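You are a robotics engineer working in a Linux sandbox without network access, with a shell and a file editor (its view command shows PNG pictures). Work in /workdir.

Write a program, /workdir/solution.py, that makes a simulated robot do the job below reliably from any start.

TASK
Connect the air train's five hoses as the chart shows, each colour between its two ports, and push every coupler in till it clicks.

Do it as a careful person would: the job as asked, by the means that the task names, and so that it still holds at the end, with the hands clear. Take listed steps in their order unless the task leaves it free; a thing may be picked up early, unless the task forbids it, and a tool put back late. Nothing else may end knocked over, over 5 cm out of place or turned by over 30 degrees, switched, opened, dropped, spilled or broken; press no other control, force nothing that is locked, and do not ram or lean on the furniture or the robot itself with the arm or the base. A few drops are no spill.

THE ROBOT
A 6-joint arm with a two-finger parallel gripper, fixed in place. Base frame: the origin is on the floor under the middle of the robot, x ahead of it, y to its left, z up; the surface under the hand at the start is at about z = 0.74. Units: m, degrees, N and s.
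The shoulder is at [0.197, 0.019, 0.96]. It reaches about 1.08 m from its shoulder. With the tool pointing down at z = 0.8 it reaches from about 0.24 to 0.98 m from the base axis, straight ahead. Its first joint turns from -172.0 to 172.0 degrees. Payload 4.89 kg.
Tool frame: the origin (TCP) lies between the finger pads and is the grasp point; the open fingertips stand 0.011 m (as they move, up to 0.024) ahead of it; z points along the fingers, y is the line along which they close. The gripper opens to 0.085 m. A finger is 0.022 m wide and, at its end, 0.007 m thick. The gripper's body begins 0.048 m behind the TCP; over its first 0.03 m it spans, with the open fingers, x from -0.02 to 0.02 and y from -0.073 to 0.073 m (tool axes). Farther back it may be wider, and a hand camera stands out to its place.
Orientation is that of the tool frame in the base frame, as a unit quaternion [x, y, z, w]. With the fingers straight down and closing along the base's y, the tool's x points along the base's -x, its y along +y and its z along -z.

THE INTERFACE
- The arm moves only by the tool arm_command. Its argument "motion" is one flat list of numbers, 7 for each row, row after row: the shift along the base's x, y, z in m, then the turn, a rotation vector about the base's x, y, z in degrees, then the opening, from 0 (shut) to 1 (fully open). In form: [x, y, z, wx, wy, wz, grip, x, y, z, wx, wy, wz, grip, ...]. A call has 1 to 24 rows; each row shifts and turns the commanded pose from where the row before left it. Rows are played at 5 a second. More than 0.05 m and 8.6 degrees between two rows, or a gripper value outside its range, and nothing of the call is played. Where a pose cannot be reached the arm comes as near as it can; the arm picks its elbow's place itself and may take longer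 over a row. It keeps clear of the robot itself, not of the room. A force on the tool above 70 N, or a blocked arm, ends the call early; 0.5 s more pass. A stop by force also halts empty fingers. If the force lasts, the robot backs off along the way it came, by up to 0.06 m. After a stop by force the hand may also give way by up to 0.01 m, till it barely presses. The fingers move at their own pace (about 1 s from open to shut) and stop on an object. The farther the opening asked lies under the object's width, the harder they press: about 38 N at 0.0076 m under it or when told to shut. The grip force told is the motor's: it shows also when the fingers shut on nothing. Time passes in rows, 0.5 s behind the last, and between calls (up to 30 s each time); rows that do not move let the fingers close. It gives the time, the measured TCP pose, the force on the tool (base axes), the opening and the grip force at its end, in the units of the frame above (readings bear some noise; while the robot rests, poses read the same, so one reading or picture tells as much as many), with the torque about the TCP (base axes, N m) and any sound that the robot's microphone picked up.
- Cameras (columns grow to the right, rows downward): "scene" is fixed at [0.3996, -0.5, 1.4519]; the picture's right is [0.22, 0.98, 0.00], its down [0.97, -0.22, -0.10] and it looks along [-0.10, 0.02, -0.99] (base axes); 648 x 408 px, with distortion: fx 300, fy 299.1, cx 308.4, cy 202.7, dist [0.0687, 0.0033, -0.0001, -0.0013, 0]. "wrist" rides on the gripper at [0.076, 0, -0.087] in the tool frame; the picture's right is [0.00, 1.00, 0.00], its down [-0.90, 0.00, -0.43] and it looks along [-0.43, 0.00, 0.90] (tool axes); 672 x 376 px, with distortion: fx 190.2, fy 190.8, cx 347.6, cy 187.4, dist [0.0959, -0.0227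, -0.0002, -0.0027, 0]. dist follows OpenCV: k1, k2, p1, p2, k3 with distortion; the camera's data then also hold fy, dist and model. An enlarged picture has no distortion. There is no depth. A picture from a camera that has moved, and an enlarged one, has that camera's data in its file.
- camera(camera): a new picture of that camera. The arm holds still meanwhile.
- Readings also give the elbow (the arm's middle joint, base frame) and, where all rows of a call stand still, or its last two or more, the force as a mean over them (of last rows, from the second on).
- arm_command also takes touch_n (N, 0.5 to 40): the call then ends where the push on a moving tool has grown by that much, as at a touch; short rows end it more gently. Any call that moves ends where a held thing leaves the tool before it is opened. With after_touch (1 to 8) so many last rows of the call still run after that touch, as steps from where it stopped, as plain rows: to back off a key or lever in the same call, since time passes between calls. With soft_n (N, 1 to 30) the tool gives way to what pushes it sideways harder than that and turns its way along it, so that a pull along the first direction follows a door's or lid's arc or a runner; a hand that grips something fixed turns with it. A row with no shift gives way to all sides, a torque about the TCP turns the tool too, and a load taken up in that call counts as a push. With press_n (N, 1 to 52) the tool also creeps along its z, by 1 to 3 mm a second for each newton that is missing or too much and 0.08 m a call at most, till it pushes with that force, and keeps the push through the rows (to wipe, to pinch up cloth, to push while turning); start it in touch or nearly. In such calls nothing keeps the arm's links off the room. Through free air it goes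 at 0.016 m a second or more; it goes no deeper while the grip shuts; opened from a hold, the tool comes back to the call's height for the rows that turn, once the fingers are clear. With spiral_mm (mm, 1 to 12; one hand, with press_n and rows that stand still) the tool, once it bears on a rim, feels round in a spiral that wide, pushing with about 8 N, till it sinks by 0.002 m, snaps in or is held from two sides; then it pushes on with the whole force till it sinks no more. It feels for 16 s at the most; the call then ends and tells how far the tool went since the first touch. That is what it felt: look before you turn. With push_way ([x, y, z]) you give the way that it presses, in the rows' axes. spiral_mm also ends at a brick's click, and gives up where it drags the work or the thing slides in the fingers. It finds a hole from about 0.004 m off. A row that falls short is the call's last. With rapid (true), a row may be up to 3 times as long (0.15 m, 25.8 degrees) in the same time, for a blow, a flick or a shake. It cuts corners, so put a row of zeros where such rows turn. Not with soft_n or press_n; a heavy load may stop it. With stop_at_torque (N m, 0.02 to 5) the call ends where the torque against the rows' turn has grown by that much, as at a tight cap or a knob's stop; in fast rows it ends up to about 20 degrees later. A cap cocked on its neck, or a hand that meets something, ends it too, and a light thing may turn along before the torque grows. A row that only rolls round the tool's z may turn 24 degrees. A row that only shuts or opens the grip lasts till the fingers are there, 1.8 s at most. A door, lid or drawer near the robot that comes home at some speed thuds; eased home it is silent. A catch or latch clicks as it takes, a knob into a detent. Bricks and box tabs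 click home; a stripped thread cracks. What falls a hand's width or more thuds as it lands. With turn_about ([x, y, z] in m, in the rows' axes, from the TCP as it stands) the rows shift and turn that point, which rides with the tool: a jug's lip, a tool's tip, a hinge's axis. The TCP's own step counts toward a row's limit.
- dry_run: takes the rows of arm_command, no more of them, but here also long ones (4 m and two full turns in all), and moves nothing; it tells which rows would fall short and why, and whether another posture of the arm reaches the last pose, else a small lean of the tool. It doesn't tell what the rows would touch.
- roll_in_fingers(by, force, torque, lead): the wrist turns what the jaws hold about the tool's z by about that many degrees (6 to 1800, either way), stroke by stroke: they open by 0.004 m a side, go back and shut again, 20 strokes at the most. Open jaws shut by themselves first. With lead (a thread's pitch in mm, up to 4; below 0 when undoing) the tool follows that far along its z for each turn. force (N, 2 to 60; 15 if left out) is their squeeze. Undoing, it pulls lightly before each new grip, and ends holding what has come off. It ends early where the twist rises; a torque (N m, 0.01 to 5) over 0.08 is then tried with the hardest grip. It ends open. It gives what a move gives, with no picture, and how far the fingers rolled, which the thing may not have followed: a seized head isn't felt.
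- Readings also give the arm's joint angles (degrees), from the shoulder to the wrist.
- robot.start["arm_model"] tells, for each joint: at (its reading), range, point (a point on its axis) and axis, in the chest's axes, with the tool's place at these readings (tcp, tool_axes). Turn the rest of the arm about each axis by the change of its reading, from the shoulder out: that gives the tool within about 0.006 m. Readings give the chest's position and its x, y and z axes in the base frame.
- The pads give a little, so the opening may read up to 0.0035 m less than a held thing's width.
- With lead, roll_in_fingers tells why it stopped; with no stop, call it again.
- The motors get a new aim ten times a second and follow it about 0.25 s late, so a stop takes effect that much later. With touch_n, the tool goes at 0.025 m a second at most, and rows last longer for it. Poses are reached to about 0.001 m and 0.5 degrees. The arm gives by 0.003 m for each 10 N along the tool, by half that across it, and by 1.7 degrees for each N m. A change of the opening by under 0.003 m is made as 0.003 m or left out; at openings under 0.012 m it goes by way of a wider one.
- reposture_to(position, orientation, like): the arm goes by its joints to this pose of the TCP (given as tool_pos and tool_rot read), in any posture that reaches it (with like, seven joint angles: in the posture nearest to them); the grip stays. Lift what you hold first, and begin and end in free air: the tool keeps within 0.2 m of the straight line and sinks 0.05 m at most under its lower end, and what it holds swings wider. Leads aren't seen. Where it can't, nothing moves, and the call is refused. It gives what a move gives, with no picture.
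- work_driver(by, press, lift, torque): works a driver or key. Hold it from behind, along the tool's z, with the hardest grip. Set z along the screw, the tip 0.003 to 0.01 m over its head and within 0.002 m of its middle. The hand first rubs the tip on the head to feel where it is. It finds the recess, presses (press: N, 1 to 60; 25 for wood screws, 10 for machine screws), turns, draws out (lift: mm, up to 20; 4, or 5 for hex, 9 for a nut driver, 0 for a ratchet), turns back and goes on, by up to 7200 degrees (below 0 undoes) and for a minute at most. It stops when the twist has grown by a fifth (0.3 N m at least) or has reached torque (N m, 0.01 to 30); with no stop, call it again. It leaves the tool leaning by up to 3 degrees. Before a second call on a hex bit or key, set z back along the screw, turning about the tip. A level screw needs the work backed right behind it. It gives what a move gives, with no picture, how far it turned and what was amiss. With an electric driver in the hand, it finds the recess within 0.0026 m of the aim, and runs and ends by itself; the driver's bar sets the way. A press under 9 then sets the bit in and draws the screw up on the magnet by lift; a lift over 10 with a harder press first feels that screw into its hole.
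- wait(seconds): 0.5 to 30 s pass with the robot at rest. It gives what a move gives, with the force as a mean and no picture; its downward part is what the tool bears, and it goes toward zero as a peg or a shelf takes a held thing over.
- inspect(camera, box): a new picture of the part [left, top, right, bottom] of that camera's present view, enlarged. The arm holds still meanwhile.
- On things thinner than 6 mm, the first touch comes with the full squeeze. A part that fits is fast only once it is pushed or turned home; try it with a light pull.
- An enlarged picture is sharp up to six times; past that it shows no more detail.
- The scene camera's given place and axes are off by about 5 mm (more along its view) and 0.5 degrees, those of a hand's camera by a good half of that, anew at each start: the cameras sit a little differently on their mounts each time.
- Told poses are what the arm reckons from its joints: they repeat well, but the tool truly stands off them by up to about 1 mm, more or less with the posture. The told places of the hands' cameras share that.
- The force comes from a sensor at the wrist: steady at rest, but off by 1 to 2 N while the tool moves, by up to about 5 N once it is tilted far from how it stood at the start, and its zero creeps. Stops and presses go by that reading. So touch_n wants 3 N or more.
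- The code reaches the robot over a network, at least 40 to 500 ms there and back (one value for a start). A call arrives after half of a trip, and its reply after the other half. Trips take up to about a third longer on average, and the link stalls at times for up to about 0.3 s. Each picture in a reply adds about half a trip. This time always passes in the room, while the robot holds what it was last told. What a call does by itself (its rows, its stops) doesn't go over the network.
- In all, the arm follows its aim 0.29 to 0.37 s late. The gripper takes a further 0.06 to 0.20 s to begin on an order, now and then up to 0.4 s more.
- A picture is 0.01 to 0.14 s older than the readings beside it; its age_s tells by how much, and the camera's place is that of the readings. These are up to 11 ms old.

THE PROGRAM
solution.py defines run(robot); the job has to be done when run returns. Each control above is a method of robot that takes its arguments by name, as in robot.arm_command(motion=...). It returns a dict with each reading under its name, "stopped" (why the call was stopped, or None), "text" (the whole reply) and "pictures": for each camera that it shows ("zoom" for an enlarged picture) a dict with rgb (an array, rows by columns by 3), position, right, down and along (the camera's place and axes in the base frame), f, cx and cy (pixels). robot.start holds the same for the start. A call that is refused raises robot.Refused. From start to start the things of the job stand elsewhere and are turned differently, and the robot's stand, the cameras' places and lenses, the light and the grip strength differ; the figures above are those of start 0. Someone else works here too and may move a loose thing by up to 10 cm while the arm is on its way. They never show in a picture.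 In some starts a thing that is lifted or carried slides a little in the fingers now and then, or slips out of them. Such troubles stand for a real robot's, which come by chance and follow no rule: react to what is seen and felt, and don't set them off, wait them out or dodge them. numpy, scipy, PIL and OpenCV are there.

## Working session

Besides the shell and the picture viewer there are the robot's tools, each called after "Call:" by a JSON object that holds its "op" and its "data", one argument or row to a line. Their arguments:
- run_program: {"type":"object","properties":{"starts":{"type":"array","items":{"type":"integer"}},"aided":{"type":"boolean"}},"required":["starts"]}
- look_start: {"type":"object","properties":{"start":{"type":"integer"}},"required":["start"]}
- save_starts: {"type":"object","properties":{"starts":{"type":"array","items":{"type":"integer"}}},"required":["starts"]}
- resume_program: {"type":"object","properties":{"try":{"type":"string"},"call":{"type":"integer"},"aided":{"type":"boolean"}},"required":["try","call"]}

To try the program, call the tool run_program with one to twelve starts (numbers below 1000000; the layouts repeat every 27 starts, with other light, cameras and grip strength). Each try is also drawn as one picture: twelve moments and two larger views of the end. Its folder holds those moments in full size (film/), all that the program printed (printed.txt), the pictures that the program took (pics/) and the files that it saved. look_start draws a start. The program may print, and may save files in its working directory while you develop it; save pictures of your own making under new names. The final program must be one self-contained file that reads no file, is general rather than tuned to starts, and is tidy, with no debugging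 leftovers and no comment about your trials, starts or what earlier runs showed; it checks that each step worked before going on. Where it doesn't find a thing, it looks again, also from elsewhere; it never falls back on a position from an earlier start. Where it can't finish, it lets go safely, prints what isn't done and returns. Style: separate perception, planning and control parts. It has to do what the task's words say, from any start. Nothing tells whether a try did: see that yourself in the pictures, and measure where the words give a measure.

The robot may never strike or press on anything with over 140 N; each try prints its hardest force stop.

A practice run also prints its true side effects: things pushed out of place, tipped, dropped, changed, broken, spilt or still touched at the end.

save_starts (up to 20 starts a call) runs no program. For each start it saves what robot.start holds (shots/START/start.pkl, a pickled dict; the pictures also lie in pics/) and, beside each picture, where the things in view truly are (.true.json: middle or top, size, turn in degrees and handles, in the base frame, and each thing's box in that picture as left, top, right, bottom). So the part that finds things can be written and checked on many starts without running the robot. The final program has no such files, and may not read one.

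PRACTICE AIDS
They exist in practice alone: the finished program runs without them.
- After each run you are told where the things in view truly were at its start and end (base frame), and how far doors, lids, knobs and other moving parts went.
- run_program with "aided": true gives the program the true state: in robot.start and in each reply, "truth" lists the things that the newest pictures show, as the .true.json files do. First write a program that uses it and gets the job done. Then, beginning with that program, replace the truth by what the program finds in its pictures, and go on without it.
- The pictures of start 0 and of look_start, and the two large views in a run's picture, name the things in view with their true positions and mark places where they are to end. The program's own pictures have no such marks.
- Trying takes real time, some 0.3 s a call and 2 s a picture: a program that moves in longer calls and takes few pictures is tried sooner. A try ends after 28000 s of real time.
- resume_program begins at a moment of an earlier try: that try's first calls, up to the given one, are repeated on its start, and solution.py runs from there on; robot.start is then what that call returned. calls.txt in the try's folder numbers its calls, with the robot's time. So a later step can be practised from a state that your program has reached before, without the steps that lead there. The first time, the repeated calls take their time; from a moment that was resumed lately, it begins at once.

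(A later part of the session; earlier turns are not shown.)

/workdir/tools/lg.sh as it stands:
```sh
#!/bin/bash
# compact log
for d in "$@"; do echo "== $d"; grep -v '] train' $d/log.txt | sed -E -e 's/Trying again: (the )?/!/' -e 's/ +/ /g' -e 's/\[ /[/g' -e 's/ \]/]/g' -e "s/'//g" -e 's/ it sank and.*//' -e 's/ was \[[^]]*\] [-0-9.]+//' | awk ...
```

```bash
cd /workdir && sed -i 's/-e .s\/ was/-e '"'"'s\/ off [-0-9. ]+\\[.*\/ off\/'"'"' -e '"'"'s\/ 0.7641\\]\/]\/'"'"' &/' tools/lg.sh && tools/lg.sh runs/013_start{2,4,5,8} | sed -E 's/\| held [^|]*\| push \[snap\][^|]*/| OK/' | cut -c1-200 | awk '{k=$3 $4 $5 $NF; if(k==p)n++; else n=0; p=k; if(n<2)print}'
```

```text
== runs/013_start2

[15] end yellow cylinder out [-0.016 -0.21] 105 0.96 rrbbggyykk | draw to [-0.1371 -0.2798] 135 | !there is no room to take the yellow hose.
[24] end yellow cylinder out [-0.018 -0.208] 105 0.96 rrbbggyykk | draw to [-0.1288 -0.2681] 132 | !there is no room to take the yellow hose.
[42] end green flowmeter out [-0.058 0.008] -98 0.93 rrbbggyykk | draw to [-0.1461 -0.0305] -113 | !there is no room to take the green hose.
[51] end green flowmeter out [-0.058 0.008] -98 0.94 rrbbggyykk | draw to [-0.1461 -0.0305] -113 | !there is no room to take the green hose.
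[60] end green flowmeter out [-0.058 0.008] -98 0.92 rrbbggyykk | draw to [-0.1461 -0.0305] -113 | !there is no room to take the green hose. | off
[70] end red drier in [-0.196 0.204] -120 0.98 rrbbggyykk | direct 0.83 | OK
[85] end red pump out [-0.018 -0.156] -8 0.66 rbggyykk | draw to [-0.1082 -0.3028] -47 | hose 13 [-0.0999 -0.1334]
[99] end red pump out [-0.066 -0.288] -15 0.99 rbggyykk | sliding 0.91 0.034 | held [-4.3 -0.4 20.9] 24.0 0.49 | push [] [6.2 -0. 0.7] | held [-6. -0.5 22.5] 22.9 0.59 | push [] [4.3 0.8 0.6] None | o
[137] end red pump out [-0.1 -0.328] -30 0.79 rbggyykk | direct 0.77 | held [-5.4 -0.4 21.2] 24.7 0.48 | push [] [4.1 1. 0.8] | held [-6.8 -0.8 22.7] 22.9 0.6 | push [] [5.4 0.1 0.5] | held [-6.8 -0.8
[166] end red pump out [-0.126 -0.356] -38 0.72 rbbggyykk | direct 0.77 | held [-2.8 -0.7 20.7] 24.6 0.47 | push [] [4.2 0.9 0.7] | held [-5. -0.4 22.2] 22.0 0.59 | push [] [5.8 -0. -0.3] | held [-4.4
[199] end red pump out [-0.16 -0.374] -53 0.71 rbbggyykk | direct 0.76 | held [-5.3 -0.3 21.2] 24.8 0.47 | push [] [6.4 -0.5 0.4] | held [-7.6 -0.2 23.] 22.9 0.61 | push [] [3.5 -0.7 -0.1] None | off 
[229] end red pump out [-0.196 -0.392] -68 0.64 rbbggyykk | direct 0.77 | held [-5. -0.5 21.9] 24.3 0.5 | push [] [7. -0.4 0.2] | held [-6.5 -0.5 23.2] 22.8 0.59 | !red coupler didnt go into pump out 
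[253] end red pump out [-0.218 -0.396] -75 0.65 rbbggyykk | direct 0.76 | held [-4.9 -0.3 21.5] 24.4 0.49 | push [] [5.2 0.1 0.8] | held [-6.1 -0.5 22.8] 22.9 0.59 | push [] [4. 1. 0.9] | held [-6.8 -
[282] end red pump out [-0.222 -0.396] -75 0.63 rbbggyykk | direct 0.76 | held [-4.5 -0.5 21.2] 24.4 0.48 | push [] [4.3 -0.6 0.5] | held [-6.5 -0.3 22.7] 23.0 0.58 | push [] [11. -0.2 -0.9] | held [-
[311] end red pump out [-0.158 -0.382] -53 0.67 rbbggyykk | direct 0.77 | held [-2.3 -0.3 20.5] 25.0 0.47 | push [] [4.2 0.9 0.9] | held [-3.6 -0.3 21.6] 23.4 0.55 | push [] [4. 0.8 0.9] | held [-3.3 
[344] end red pump out [-0.194 -0.396] -68 0.65 rbbggyykk | direct 0.77 | held [-3.8 -0.7 21.3] 24.1 0.5 | push [] [6.6 -0.1 0.7] | held [-4.7 -0.3 22.5] 23.1 0.56 | push [] [4.1 1. 0.9] | held [-4.8 
[377] end red pump out [-0.198 -0.398] -68 0.66 rbbggyykk | direct 0.76 | held [-4.9 -0.4 21.3] 24.2 0.5 | push [] [9.1 -1.5 -0.7] | held [-6.3 -0.5 22.5] 22.8 0.58 | push [] [3.8 1.1 0.9] | held [-6.
[406] end red pump out [-0.194 -0.398] -68 0.65 rbbggyykk | direct 0.77 | held [-3.3 -0.5 20.8] 24.7 0.49 | push [] [6.1 0.1 0.3] | held [-5.3 -0.5 22.3] 23.9 0.54 | push [] [4. 1. 1.] | held [-6. -0.
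[435] end red pump out [-0.23 -0.412] -83 0.64 rbbggyykk | direct 0.79 | held [-1.9 -0.5 20.4] 23.6 0.48 | push [] [5.4 -0.1 1.] | held [-3.5 -0.7 21.9] 22.2 0.56 | push [] [4.3 0.6 0.8] | held [-3.5 
[468] end blue drier out [-0.204 -0.17] 67 0.83 rbbggyykk | direct 0.77 | held [-1.2 -0.3 19.6] 9.8 0.71 | push [] [9. 0.2 0.8] | OK
[487] end blue flowmeter in [-0.2 -0.006] 67 0.93 rbggyykk | direct 0.77 | OK
[502] end black gas counter in [-0.238 0.13] -83 0.91 rggyykk | direct 0.85 | !arm didnt get where it should.
[513] end black gas counter in [-0.242 0.122] -83 0.92 rggyykk | direct 0.85 | OK
[527] end black oil trap out [-0.28 0.126] -90 0.95 rggyyk | direct 0.84 | held [-2.1 -0.4 20.2] 12.4 0.79 | push [] [9.9 -0.1 1.1] | OK
[546] end red pump out [-0.054 -0.352] -23 0.95 rggyy | sliding 0.89 0.034 | held [-0.8 -0.5 20.9] 20.4 0.49 | push [] [4.9 0.9 0.7] | held [-1.1 -0.6 21.4] 20.6 0.56 | push [] [6.2 -0. 1.1] | held [-
== runs/013_start4

[15] end green flowmeter out [-0.068 0.178] -113 0.89 rrbbggyykk | draw to [-0.1023 0.1273] -116 | !there is no room to take the green hose.
[24] end green flowmeter out [-0.068 0.178] -113 0.88 rrbbggyykk | draw to [-0.1023 0.1273] -116 | !there is no room to take the green hose.
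[42] end red pump out [-0.084 0.02] -90 0.99 rrbbggyykk | direct 0.82 | off | OK
[57] end red drier in [-0.126 0.006] -68 0.94 rbbggyykk | direct 0.82 | held [-3.4 -0.1 20.4] 14.0 0.64 | push [] [7. -0.2 1.1] | held [-4.2 -0.2 21.3] 14.5 0.64 | push [] [6.9 0.1 0.9] | held [-4.1 -
[88] end red drier in [-0.016 0.028] 0 0.89 rbbggyykk | draw to [-0.0667 -0.1405] -42 | hose 4 [-0.0565 0.0293]
[102] end red drier in [-0.07 -0.144] -53 0.93 rbbggyykk | direct 0.82 | OK
[116] end yellow cylinder out [-0.128 -0.126] 82 0.94 bbggyykk | sliding 0.77 0.034 | OK
[134] end yellow oil trap in [-0.158 -0.194] 67 0.97 bbggykk | direct 0.86 | OK
[148] end black gas counter in [-0.204 0.036] -105 0.89 bbggkk | sliding 0.65 0.034 | held [-8.5 -0.3 20.8] 8.8 0.77 | push [] [6.4 -0.1 0.8] | OK
[172] end black oil trap out [-0.214 0.13] -75 0.94 bbggk | direct 0.84 | held [-2.6 -0.4 20.2] 12.7 0.77 | push [] [8.8 -0.3 1.] | OK
[191] end blue drier out [-0.294 -0.024] 120 0.94 bbgg | draw to [-0.1767 -0.0276] 93 | hose 17 [-0.2396 -0.1137]
[206] end blue drier out [-0.172 -0.016] 90 0.92 bbgg | direct 0.74 | held [-5.9 -0.4 20.9] 18.9 0.52 | push [] [5.4 0.1 0.8] | held [-5.8 -0.4 21.5] 19.1 0.59 | push [] [5.3 -0.2 0.6] | held [-6. -0.
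[237] end blue drier out [-0.18 -0.034] 90 0.97 bbgg | direct 0.73 | held [-4.9 -0.3 20.6] 20.4 0.5 | push [] [4.4 -0.7 0.6] | held [-5.6 -0.5 21.7] 20.0 0.58 | push [] [4.7 -0.9 0.9] | held [-6.6 -0.
[268] end blue drier out [-0.178 -0.032] 90 0.95 bbgg | direct 0.73 | held [-5.4 -0.4 20.9] 19.7 0.52 | push [] [5.1 0.4 0.9] | held [-6.3 -0.4 21.8] 19.9 0.57 | push [] [7.9 -0.1 0.7] | held [-6.9 -0
[299] end green flowmeter out [-0.068 0.178] -113 0.92 bbgg | draw to [-0.0894 0.1219] -113 | !there is no room to take the green hose.
[308] end green flowmeter out [-0.068 0.178] -113 0.93 bbgg | draw to [-0.0895 0.122] -113 | !there is no room to take the green hose.
[326] end blue drier out [-0.176 -0.032] 90 0.95 bbgg | direct 0.73 | held [-5.6 -0.5 20.9] 20.9 0.49 | push [] [5. 0.1 0.7] | held [-6.4 -0.4 22.1] 20.6 0.55 | push [] [5.2 0.6 1.] | held [-6.9 -0.1 
[357] end blue drier out [-0.176 -0.03] 90 0.95 bbgg | direct 0.73 | held [-4.3 -0.3 20.7] 21.1 0.5 | push [] [5.2 -0.1 0.9] | held [-5.4 -0.3 21.8] 20.9 0.55 | push [] [4.8 -0.3 0.4] | held [-6.4 -0.
[388] end blue drier out [-0.176 -0.03] 90 0.96 bbgg | direct 0.73 | held [-6. -0.5 21.2] 21.6 0.48 | push [] [8.2 0.4 0.6] | held [-7.7 -0. 22.5] 19.7 0.61 | push [] [4. 1. 0.9] | held [-7.8 -0.4 23.
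[419] end green flowmeter out [-0.068 0.178] -113 0.94 bbgg | draw to [-0.0895 0.122] -113 | !there is no room to take the green hose.
[428] end green flowmeter out [-0.068 0.178] -113 0.94 bbgg | draw to [-0.0895 0.122] -113 | !there is no room to take the green hose.
[446] end blue drier out [-0.176 -0.03] 90 0.97 bbgg | direct 0.72 | held [-5.1 -0.6 20.7] 19.7 0.53 | push [] [6.2 -0.2 0.9] | held [-6.1 -0.7 21.7] 19.1 0.6 | push [] [5.2 0.1 0.8] | held [-6.4 -0.5
[477] end blue drier out [-0.174 -0.03] 90 0.97 bbgg | direct 0.72 | held [-6.2 -0.6 21.] 20.0 0.52 | push [] [4.9 -0.9 0.8] | held [-7.4 -0.6 22.] 19.6 0.58 | push [] [4.7 -0.3 0.9] | held [-7.2 -0.6
== runs/013_start5

[15] end green flowmeter out [-0.022 0.13] -90 0.94 rrbbggyykk | draw to [-0.1906 0.208] -132 | !there is no room to take the green hose.
[24] end green flowmeter out [-0.022 0.13] -90 0.95 rrbbggyykk | draw to [-0.1905 0.2082] -132 | !there is no room to take the green hose.
[43] end yellow cylinder out [-0.066 -0.102] 98 0.99 rrbbggyykk | direct 0.88 | OK
[57] end yellow oil trap in [-0.116 -0.202] 53 0.98 rrbbggykk | direct 0.88 | OK
[71] end red pump out [-0.138 0.014] -105 0.96 rrbggkk | direct 0.83 | OK
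[86] end red drier in [-0.184 -0.052] -75 0.96 rbggkk | direct 0.84 | OK
[100] end black gas counter in [-0.24 0.006] -90 0.89 bggkk | sliding 0.6 0.034 | OK
[118] end black oil trap out [-0.276 0.072] -90 0.95 bggk | direct 0.85 | OK
[132] end green flowmeter out [-0.022 0.13] -90 0.93 bgg | draw to [-0.1136 0.1534] -111 | !there is no room to take the green hose.
[141] end green flowmeter out [-0.022 0.13] -90 0.95 bgg | draw to [-0.1135 0.1534] -111 | !there is no room to take the green hose.
[159] end blue drier out [-0.254 -0.104] 75 0.95 bgg | off | direct 0.78 | held [-1.8 1.2 20.4] 12.7 0.71 | push [] [9.6 0.1 1.1] | OK
[179] end blue flowmeter in [-0.172 -0.272] 90 0.68 bgg | sliding 0.33 0.034 | gap 0.0052 | !fingers closed on the wrong thing.
[193] end blue flowmeter in [-0.174 -0.272] 83 0.64 bgg | sliding 0.31 0.048 | gap 0.0052 | !fingers closed on the wrong thing.
[207] end blue flowmeter in [-0.194 -0.07] 98 0.94 bgg | direct 0.8 | OK
[221] end green flowmeter out [-0.022 0.13] -90 0.94 gg | draw to [-0.1904 0.2081] -132 | !there is no room to take the green hose.
[230] end green flowmeter out [-0.022 0.13] -90 0.94 gg | draw to [-0.1905 0.2082] -132 | !there is no room to take the green hose.
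[304] end green flowmeter out [-0.022 0.13] -90 0.94 gg | draw to [-0.1905 0.2082] -132 | !there is no room to take the green hose. | off | Not done: green to flowmeter out, green to cylinder in. | cp
== runs/013_start8

[15] end yellow cylinder out [-0.064 -0.082] 105 0.96 rrbbggyykk | draw to [-0.1489 -0.1227] 126 | !there is no room to take the yellow hose.
[24] end yellow cylinder out [-0.064 -0.082] 105 0.96 rrbbggyykk | draw to [-0.1489 -0.1227] 126 | !there is no room to take the yellow hose.
[42] end green flowmeter out [-0.056 0.138] -60 0.82 rrbbggyykk | sliding 0.53 0.034 | OK
[60] end green cylinder in [-0.124 0.072] -60 0.92 rrbbgyykk | sliding 0.82 0.034 | OK
[79] end red pump out [-0.1 0.022] -45 0.85 rrbbyykk | direct 0.82 | OK
[93] end red drier in [-0.136 -0.042] -45 0.89 rbbyykk | direct 0.83 | OK
[107] end black gas counter in [-0.236 0.168] -90 0.89 bbyykk | sliding 0.86 0.034 | OK
[125] end black oil trap out [-0.266 0.166] -90 0.92 bbyyk | direct 0.84 | held [-9. 2. 18.7] -10.6 0.84 | !black coupler didnt go into oil trap out and was laid down.
[144] end black oil trap out [-0.264 0.164] -90 0.9 bbyyk | direct 0.84 | OK
[158] end blue drier out [-0.22 -0.058] 53 0.86 bbyy | sliding 0.79 0.044 | gap 0.0088 | !fingers closed on the wrong thing.
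[172] end blue drier out [-0.206 -0.036] 53 0.95 bbyy | sliding 0.77 0.034 | OK
[191] end blue flowmeter in [-0.2 0.048] 68 0.94 byy | direct 0.76 | held [-0.7 2. 19.9] 12.0 0.7 | push [] [10.1 -0.2 1.6] | OK
[210] end yellow cylinder out [-0.064 -0.082] 105 0.93 yy | draw to [-0.2325 -0.2267] 156 | !there is no room to take the yellow hose.
[219] end yellow cylinder out [-0.064 -0.08] 105 0.94 yy | draw to [-0.2326 -0.2253] 156 | !there is no room to take the yellow hose.
[320] end yellow cylinder out [-0.064 -0.082] 105 0.93 yy | draw to [-0.2328 -0.2271] 156 | !there is no room to take the yellow hose. | Not done: yellow to oil trap in, yellow to cylinder out. | cpu 
```

```bash
cd /workdir && tools/lg.sh runs/013_start{9,12} | sed -E 's/\| held [^|]*\| push \[snap\][^|]*/| OK/' | cut -c1-200 | awk '{k=$3 $4 $5 $NF; if(k==p)n++; else n=0; p=k; if(n<2)print}'
```

```text
== runs/013_start9

[15] end red pump out [-0.038 -0.008] -98 0.92 rrbbggyykk | draw to [-0.1307 -0.0479] -122 | hose 34 [-0.1375 0.1336]
[31] end red pump out [-0.038 -0.006] -98 0.96 rrbbggyykk | draw to [-0.0982 -0.0294] -113 | hose 11 [-0.0547 0.0622]
[45] end green flowmeter out [-0.062 0.162] -83 0.94 rrbbggyykk | direct 0.81 | OK
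[59] end green cylinder in [-0.078 0.088] -53 0.97 rrbbgyykk | direct 0.81 | held [-3.1 1.4 21.] 12.5 0.69 | push [] [9.6 -0. 1.9] | OK
[79] end yellow cylinder out [-0.078 -0.132] 97 0.95 rrbbyykk | direct 0.87 | OK
[93] end yellow oil trap in [-0.126 -0.116] 97 0.98 rbbykk | draw to [-0.1867 -0.1422] 112 | hose 24 [-0.1065 -0.2548]
[108] end yellow oil trap in [-0.202 -0.152] 120 0.98 rrbbykk | sliding 0.87 0.034 | OK
[127] end red pump out [-0.092 -0.032] -113 0.95 rrbbkk | direct 0.82 | OK
[142] end red drier in [-0.152 -0.038] -105 0.88 rbbkk | sliding 0.85 0.072 | gap 0.0093 | !fingers closed on the wrong thing.
[156] end red drier in [-0.154 -0.06] -105 0.95 rbbkk | draw to [-0.2647 -0.0572] -132 | hose 18 [-0.1642 0.0428]
[171] end red drier in [-0.27 -0.054] -135 0.9 rbbkk | direct 0.81 | held [-3.5 1.5 20.9] 17.1 0.61 | push [] [6.6 0.1 0.9] | held [-4. 1.6 21.6] 17.6 0.62 | push [] [9.3 -0. 2.] | held [-3.7 1.4 22.]
[204] end red drier in [-0.23 -0.034] -113 0.78 rbbkk | draw to [-0.2756 -0.0275] -122 | !there is no room to take the red hose.
[213] end red drier in [-0.23 -0.034] -113 0.79 rbbkk | draw to [-0.2756 -0.0275] -122 | !there is no room to take the red hose.
[297] end black gas counter in [-0.194 -0.016] -38 0.79 rbbkk | draw to [-0.2778 0.02] -56 | hose 16 [-0.2433 0.0638]
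[312] end black gas counter in [-0.182 -0.012] -68 0.73 rbbkk | sliding 0.67 0.074 | OK
[331] end black oil trap out [-0.04 0.326] 0 0.6 rbbk | !no black coupler lies where one seemed to.
[344] lost gas counter in 79 [-0.3311 0.2128] | draw to [-0.2444 0.0418] -66 | hose 3 [-0.3324 0.2281] | gap 0.0 | !fingers closed on the wrong thing.
[361] lost gas counter in 83 [-0.3298 0.1931] | draw to [-0.2733 0.0321] -76 | hose 3 [-0.3316 0.208] | gap 0.0 | !fingers closed on the wrong thing. | Not done: blue to flowmeter in, black to oil tra
== runs/013_start12

[15] end green flowmeter out [-0.032 0.004] -67 0.9 rrbbggyykk | draw to [-0.1208 -0.0674] -94 | hose 12 [-0.0622 0.0791]
[29] end yellow cylinder out [-0.034 -0.116] 60 0.99 rbbggyykk | draw to [-0.178 -0.0875] 93 | hose 8 [-0.0614 -0.1679]
[43] end green flowmeter out [-0.058 -0.046] -60 0.88 rbbggyykk | direct 0.82 | OK
[57] end green cylinder in [-0.162 -0.016] -90 0.86 rrbbgyykk | direct 0.8 | held [-1.9 -0.7 20.6] 21.7 0.56 | push [] [4.8 0.8 0.7] | held [-2.6 -0.9 21.5] 21.1 0.62 | push [] [7.3 0.2 0.4] | held [-
[88] end green cylinder in [-0.114 -0.016] -75 0.87 rrbbgyykk | direct 0.82 | held [-1.7 -0.7 20.7] 16.5 0.65 | push [] [6.5 0. 1.3] | held [-2.2 -1. 21.3] 15.6 0.67 | push [] [7.1 0.1 1.5] | held [-2
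[120] end green cylinder in [-0.094 -0.012] -60 0.88 rrbbgyykk | direct 0.81 | held [-1.7 -0.8 20.5] 17.6 0.61 | push [] [6.5 0.3 1.3] | held [-2. -1.1 21.2] 17.4 0.64 | push [] [6. -0.2 1.2] | held [
[153] end green cylinder in [-0.092 -0.012] -60 0.93 rrbbgyykk | direct 0.79 | held [-3.3 -1. 21.] 20.2 0.56 | push [] [8.6 -0.1 0.3] | held [-3.8 -0.9 21.8] 20.1 0.6 | push [] [7.8 -0.4 0.7] | held [
[186] end green cylinder in [-0.09 -0.012] -60 0.93 rrbbgyykk | direct 0.8 | !arm didnt get where it should.
[197] end green cylinder in [-0.086 -0.01] -60 0.91 rrbbgyykk | direct 0.8 | held [-3.4 -1. 20.9] 19.3 0.56 | push [] [5.6 0.2 1.1] | held [-4. -0.8 21.8] 19.1 0.61 | push [] [7.8 0. 0.8] | held [-4.2
[230] end green cylinder in [-0.08 -0.012] -52 0.9 rrbbgyykk | direct 0.79 | held [-2.6 -0.9 21.1] 20.4 0.55 | push [] [6.9 0.2 0.7] | held [-4. -1.1 22.4] 19.6 0.63 | push [] [6.7 -0.5 0.7] | held [-
[262] end green cylinder in [-0.078 -0.01] -52 0.91 rrbbgyykk | direct 0.78 | !arm didnt get where it should.
[273] end green cylinder in [-0.07 -0.002] -52 0.92 rrbbgyykk | direct 0.78 | held [-3.5 -0.8 21.3] 20.3 0.57 | push [] [7.6 0.1 0.9] | held [-3.9 -1.1 22.] 20.8 0.6 | push [] [7.9 0. 0.5] | held [-4.
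[305] end green cylinder in [-0.078 -0.01] -52 0.87 rrbbgyykk | direct 0.78 | held [-2.4 -1. 21.] 21.8 0.55 | push [] [4.9 0.9 0.6] | held [-3.5 -1.4 22.2] 20.7 0.64 | push [] [4.9 0.5 0.4] | held [-4
[337] end green cylinder in [-0.076 -0.01] -52 0.93 rrbbgyykk | direct 0.78 | held [-2.3 -1.1 21.] 21.4 0.54 | push [] [5.2 0.1 0.9] | held [-3.1 -1. 21.9] 21.9 0.6 | push [] [7.1 -0.1 0.6] | held [-3
[370] end green cylinder in [-0.084 -0.018] -60 0.9 rrbbgyykk | direct 0.8 | held [-3.1 -1.1 21.] 20.2 0.54 | push [] [5.3 -0.1 0.9] | held [-3.8 -1.2 21.9] 20.5 0.6 | push [] [7.8 -0.4 0.5] | held [-
[402] end red pump out [-0.142 0.026] -112 0.88 rrbbgyykk | sliding 0.56 0.049 | gap 0.0053 | !fingers closed on the wrong thing.
[416] end yellow cylinder out [-0.078 -0.11] 60 0.97 rrbbgyykk | direct 0.87 | OK
[430] end yellow oil trap in [-0.188 -0.15] 90 0.97 rrbbgykk | direct 0.88 | OK
[444] end red pump out [-0.166 -0.006] -127 0.89 rrbbgkk | draw to [-0.1842 -0.065] -130 | !there is no room to take the red hose.
[453] end red pump out [-0.166 -0.006] -127 0.9 rrbbgkk | draw to [-0.1841 -0.065] -130 | hose 28 [-0.1446 0.1471]
[468] end red pump out [-0.146 -0.07] -112 0.94 rrbbgkk | direct 0.85 | held [-1.9 -0.9 20.2] 10.5 0.72 | push [] [8.3 0.1 1.5] | OK
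[488] end red drier in [-0.182 -0.04] -112 0.91 rbbgkk | direct 0.84 | held [-0.3 -0.9 20.1] 12.4 0.71 | push [] [7.1 -0.1 0.7] | held [-0.6 -0.9 20.6] 11.2 0.73 | push [] [6.9 0.1 0.9] | held [-0.8 -
[521] end red drier in [-0.162 -0.076] -97 0.95 rbbgkk | direct 0.84 | held [0.7 -1.1 19.8] 12.2 0.73 | push [] [9.2 0. 0.9] | held [0. -0.7 20.4] 11.4 0.74 | push [] [8.8 0.3 1.1] | OK
[545] end green cylinder in [-0.028 0.052] -15 0.83 bbgkk | draw to [-0.0705 -0.0005] -30 | hose 6 [-0.0751 0.0716]
[559] end black gas counter in [-0.248 0.2] -82 0.85 bbgkk | sliding 0.61 0.034 | held [-12.6 -0.7 21.6] 9.3 0.74 | !black coupler didnt go into gas counter in and was laid down.
[580] end black gas counter in [-0.196 0.208] -75 0.91 bbgkk | direct 0.85 | OK| Not done: blue to flowmeter in, black to oil trap out, blue to drier out, green to cylinder in. | cpu 109.2
```

```bash
cd /workdir && ls && wc -l src/*.py && cat src/00_head.py src/10_view.py
```

```text
__pycache__
pics
runs
shots
solution.py
src
start0
tools
view
  169 src/00_head.py
  139 src/10_view.py
   99 src/20_map.py
  184 src/25_fit.py
  210 src/30_plan.py
  107 src/40_arm.py
  387 src/50_job.py
 1295 total
"""Connect the five hoses of the air train as its chart shows.

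The program works from the hand camera alone. It finds the row of ports and
calibrates the camera on it. Then, coupler by coupler, it surveys the bench,
picks a coupler that the fingers can reach (or first draws one clear by its
hose), carries it to its port, pushes it in until it snaps and checks its seat.

Parts: 1 the job and its geometry, 2 perception, 3 planning, 4 control, 5 the job's steps.
"""
from dataclasses import dataclass, replace
from functools import cached_property

import cv2
import numpy as np
from scipy import ndimage
from scipy.optimize import least_squares
from scipy.spatial.transform import Rotation
from scipy.special import expit

# ----------------------------------------------------------------------------
# 1. The job and its geometry (m, degrees, N)
# ----------------------------------------------------------------------------

CHART = {
    "red": ("pump out", "drier in"),
    "blue": ("drier out", "flowmeter in"),
    "green": ("flowmeter out", "cylinder in"),
    "yellow": ("cylinder out", "oil trap in"),
    "black": ("oil trap out", "gas counter in"),
}
# The train's build: how far each port lies to the left of the middle of the row.
PORTS = {
    "gas counter in": 0.300, "flowmeter in": 0.204, "flowmeter out": 0.156, "pump out": 0.060,
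    "oil trap in": -0.036, "oil trap out": -0.084, "drier in": -0.156, "drier out": -0.204,
    "cylinder in": -0.276, "cylinder out": -0.324,
}
BENCH_Z = 0.74
PORT_Z = BENCH_Z + 0.042
PORT_LENGTH = 0.0115
UNIT_TOP = BENCH_Z + 0.082
TRAIN_HALF_LENGTH = 0.348
BENCH_DEPTH = 0.33

# A coupler's parts along its axis, from the middle of its sleeve: (from, to, radius).
TAIL = (-0.020, -0.013, 0.005)
SLEEVE = (-0.013, 0.013, 0.0074)
NOSE = (0.013, 0.027, 0.004)
HOSE_RADIUS = 0.0035
HOSE_LENGTH = 0.555
# A hose is a springy U: two stiff legs of this length, which hinge at its bend.
LEG = 0.27

FULL_OPENING = 0.085
FINGER_REACH = 0.0235
FINGER_HALF_WIDTH = 0.011
FINGER_THICKNESS = 0.007
FIRST_JOINT = np.array([0.06, 0.0])
WRIST_OFFSET = 0.134
CAMERA_IN_TOOL = np.array([0.076, 0.0, -0.087])

UP = np.array([0.0, 0.0, 1.0])


def direction(heading, pitch=0.0):
    """Unit vector for a heading and a pitch (nose up is positive)."""
    h, p = np.radians([heading, pitch])
    return np.array([np.cos(h) * np.cos(p), np.sin(h) * np.cos(p), np.sin(p)])


def heading_of(vector):
    return float(np.degrees(np.arctan2(vector[1], vector[0])))


def wrapped(angle):
    return (angle + 180.0) % 360.0 - 180.0


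def unit(vector):
    return vector / np.linalg.norm(vector, axis=-1, keepdims=True)


@dataclass
class Pose:
    """A pose of the hand: fingers down, tilted towards the heading and rolled about it.
    They close across the heading, and the camera is behind them."""
    position: np.ndarray
    heading: float
    tilt: float = 0.0
    roll: float = 0.0

    @staticmethod
    def of(position, axes):
        heading, roll, lean = Rotation.from_matrix(axes * [-1, 1, -1]).as_euler("ZXY", degrees=True)
        return Pose(position, heading, -lean, roll)

    @property
    def axes(self):
        turned = Rotation.from_euler("ZXY", [self.heading, self.roll, -self.tilt], degrees=True)
        return turned.as_matrix() * [-1, 1, -1]

    @property
    def wrist_turn(self):
        """The heading as seen from the arm; the wrist's stop lies near 180."""
        return wrapped(self.heading - arm_heading(self.position))

    def shifted(self, by):
        return replace(self, position=self.position + by)

    def at_height(self, z):
        return self.shifted(UP * (z - self.position[2]))

    def way_to(self, goal, step, turn):
        """Even steps to the goal that don't take the wrist through its stop."""
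        swing = (goal.wrist_turn - self.wrist_turn
                 + wrapped(arm_heading(goal.position) - arm_heading(self.position)))
        shift = goal.position - self.position
        angles = np.array([swing, goal.tilt - self.tilt, goal.roll - self.roll])
        count = int(max(1, np.ceil(np.linalg.norm(shift) / step), np.ceil(np.linalg.norm(angles) / turn)))
        return [Pose(self.position + shift * share, *([self.heading, self.tilt, self.roll] + angles * share))
                for share in np.arange(1, count + 1) / count]


def arm_heading(position):
    """The heading of the arm's plane while the hand is at this place; the wrist stands off to its left."""
    spoke = position[:2] - FIRST_JOINT
    return heading_of(spoke) - np.degrees(np.arcsin(min(WRIST_OFFSET / np.linalg.norm(spoke), 1.0)))


@dataclass
class Train:
    """The row of units. Its own axes: ahead (into the ports), left and up."""
    middle: np.ndarray
    heading: float

    @property
    def axes(self):
        return np.column_stack([direction(self.heading), direction(self.heading + 90.0), UP])

    def place(self, ahead, left, z):
        return np.append(self.middle, 0.0) + self.axes @ [ahead, left, z]

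    def local(self, points):
        return (np.asarray(points) - np.append(self.middle, 0.0)) @ self.axes

    def port(self, name):
        """The middle of the port's mouth."""
        return self.place(0.0, PORTS[name], PORT_Z)


@dataclass
class Coupler:
    colour: str
    centre: np.ndarray
    heading: float
    pitch: float = 0.0
    score: float = 0.0

    @property
    def axis(self):
        return direction(self.heading, self.pitch)

    def at(self, along):
        return self.centre + along * self.axis

    def is_near(self, other, reach):
        """Of the same colour, within reach and pointing much the same way."""
        return (self.colour == other.colour and np.linalg.norm(self.centre[:2] - other.centre[:2]) < reach
                and abs(wrapped(self.heading - other.heading)) < 40.0)


# ----------------------------------------------------------------------------
# 2. Perception
# ----------------------------------------------------------------------------

class View:
    """An undistorted picture and its camera. `mount` corrects the camera's told
    place (3 shifts) and axes (a rotation vector), both in the camera's axes."""

    def __init__(self, picture, mount=np.zeros(6)):
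        self.picture = picture
        told = np.column_stack([picture["right"], picture["down"], picture["along"]])
        self.origin = np.asarray(picture["position"]) + told @ mount[:3]
        self.axes = told @ Rotation.from_rotvec(mount[3:]).as_matrix()
        self.focal = picture["f"]
        self.centre = np.array([picture["cx"], picture["cy"]])
        self.size = np.array(picture["rgb"].shape[1::-1])

    def project(self, points):
        seen = (points - self.origin) @ self.axes
        return self.centre + self.focal * seen[..., :2] / np.maximum(seen[..., 2:], 1e-3)

    def shows(self, points, margin=2):
        pixels = self.project(points)
        return np.all((pixels >= margin) & (pixels < self.size - margin), axis=-1)

    def rays(self, pixels):
        flat = (pixels - self.centre) / self.focal
        return unit(np.concatenate([flat, np.ones_like(flat[..., :1])], axis=-1) @ self.axes.T)

    def on_level(self, pixels, z):
        rays = self.rays(pixels)
        return self.origin + rays * (z - self.origin[2]) / np.minimum(rays[..., 2:], -1e-3)

    def sample(self, image, points):
        """The image's values at a 2-D array of points in the room."""
        pixels = self.project(points).astype(np.float32)
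        return cv2.remap(image, pixels[..., 0], pixels[..., 1], cv2.INTER_LINEAR)

    @cached_property
    def balanced(self):
        """The picture scaled so that the grey bench reads (1, 1, 1)."""
        image = cv2.GaussianBlur(self.picture["rgb"].astype(np.float32), (0, 0), 0.7)
        pixels = image[::4, ::4].reshape(-1, 3)
        top = pixels.max(axis=1)
        plain = (np.ptp(pixels, axis=1) < 0.3 * top) & (top > 0.5 * np.percentile(top, 85))
        return image / np.maximum(np.median(pixels[plain] if plain.any() else pixels, axis=0), 1.0)

    @cached_property
    def colours(self):
        """For each paint, how surely every pixel shows it (0 to 1). Brass counts as yellow."""
        hue, saturation, value = cv2.split(cv2.cvtColor(self.balanced, cv2.COLOR_RGB2HSV))

        def paint(middle, spread, least):
            return (expit((spread - np.abs(wrapped(hue - middle))) / 2.5)
                    * expit((saturation - least) / 0.04) * expit((saturation * value - 0.10) / 0.02))

        maps = {"red": paint(358, 20, 0.40), "yellow": paint(45, 23, 0.40),
                "green": paint(130, 35, 0.33), "blue": paint(220, 22, 0.36)}
        maps["black"] = expit((0.52 - value) / 0.04) * np.clip(1.0 - sum(maps.values()), 0.0, 1.0)
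        return {name: sure.astype(np.float32) for name, sure in maps.items()}


def find_train(view):
    """The pose of the port pattern among the picture's brass spots, or None."""
    count, _, stats, middles = cv2.connectedComponentsWithStats(
        (view.colours["yellow"] > 0.5).astype(np.uint8))
    if count < 2:
        return None
    spots = view.on_level(middles[1:], PORT_Z)
    scale = np.abs((spots - view.origin) @ view.axes[:, 2]) / view.focal
    area = stats[1:, cv2.CC_STAT_AREA] * scale ** 2
    spots = spots[(area > 6e-5) & (area < 1.2e-3) & (np.linalg.norm(spots[:, :2], axis=1) < 1.3), :2]
    lefts = np.array(list(PORTS.values()))
    best, best_score = None, 6.5
    for i, first in enumerate(spots):
        for second in spots[:i]:
            span = np.linalg.norm(first - second)
            if span < 0.2:
                continue
            left = (first - second) / span
            if first[0] * left[1] - first[1] * left[0] < 0:
                left = -left
            reach = (first - second) @ left
            for k, m in zip(*np.nonzero(np.abs(lefts[:, None] - lefts - reach) < 0.015)):
                middle = (first + second - (lefts[k] + lefts[m]) * left) / 2
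                misses = np.linalg.norm(middle + lefts[:, None, None] * left - spots, axis=2).min(axis=1)
                score = np.sum(np.clip(1 - (misses / 0.018) ** 2, 0, 1))
                if score > best_score:
                    ahead = np.array([left[1], -left[0]])
                    best_score = score
                    best = Train(middle - ahead * PORT_LENGTH / 2, heading_of(ahead))
    return best


def find_bore(view, train, name, reach):
    """The pixel of a port's open bore within `reach` of where it is expected, or None."""
    mouth, cell = train.port(name), 0.0004
    if not view.shows(mouth, margin=12):
        return None
    steps = np.arange(-reach - 0.011, reach + 0.011, cell)
    grid = mouth + steps[None, :, None] * train.axes[:, 1] + steps[:, None, None] * UP
    patch = view.sample(view.balanced, grid)
    yellowness = patch[..., :2].mean(axis=2) - patch[..., 2]
    brass = np.clip(yellowness / max(0.6 * np.percentile(yellowness, 95), 0.1), 0.0, 1.0)
    radius = np.hypot(*np.mgrid[-25:26, -25:26]) * cell
    ring, bore = (radius > 0.0063) & (radius < 0.0095), radius < 0.0035
    fit = cv2.matchTemplate(brass, (ring / ring.sum() - bore / bore.sum()).astype(np.float32), cv2.TM_CCORR)
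    row, column = np.unravel_index(fit.argmax(), fit.shape)
    window = np.s_[row:row + 51, column:column + 51]
    if fit[row, column] < 0.5 or np.percentile(brass[window][ring], 10) < 0.5:
        return None
    weight = np.clip(0.7 - brass[window], 0, None) * (radius < 0.0072)
    if weight.sum() < 1.0:
        return None
    return view.project(np.tensordot(weight, grid[window], 2) / weight.sum())


def calibrate(pictures, train):
    """Fit the train's pose and the camera's mount to the bores in several pictures.
    Gives (train, mount), or None where too few bores are seen or they don't agree."""
    def misfit(values):
        fitted, mount = Train(values[:2], values[2]), values[3:]
        views = [View(picture, mount) for picture in pictures]
        errors = [(views[i].project(fitted.port(name)) - pixel) / views[i].focal / 0.002
                  for i, name, pixel in sightings]
        return np.concatenate(errors + [mount[:3] / 0.002, mount[3:] / 0.004])

    sightings = [(i, name, find_bore(view, train, name, 0.016))
                 for i, view in enumerate(map(View, pictures)) for name in PORTS]
    sightings = [sighting for sighting in sightings if sighting[2] is not None]
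    if len(sightings) < 12 or len({name for _, name, _ in sightings}) < 7:
        return None
    start = np.concatenate([train.middle, [train.heading], np.zeros(6)])
    result = least_squares(misfit, start, loss="soft_l1", f_scale=2.0, x_scale="jac")
    if np.median(np.abs(result.fun[:2 * len(sightings)])) > 1.5:
        return None
    return Train(result.x[:2], result.x[2]), result.x[3:]
```

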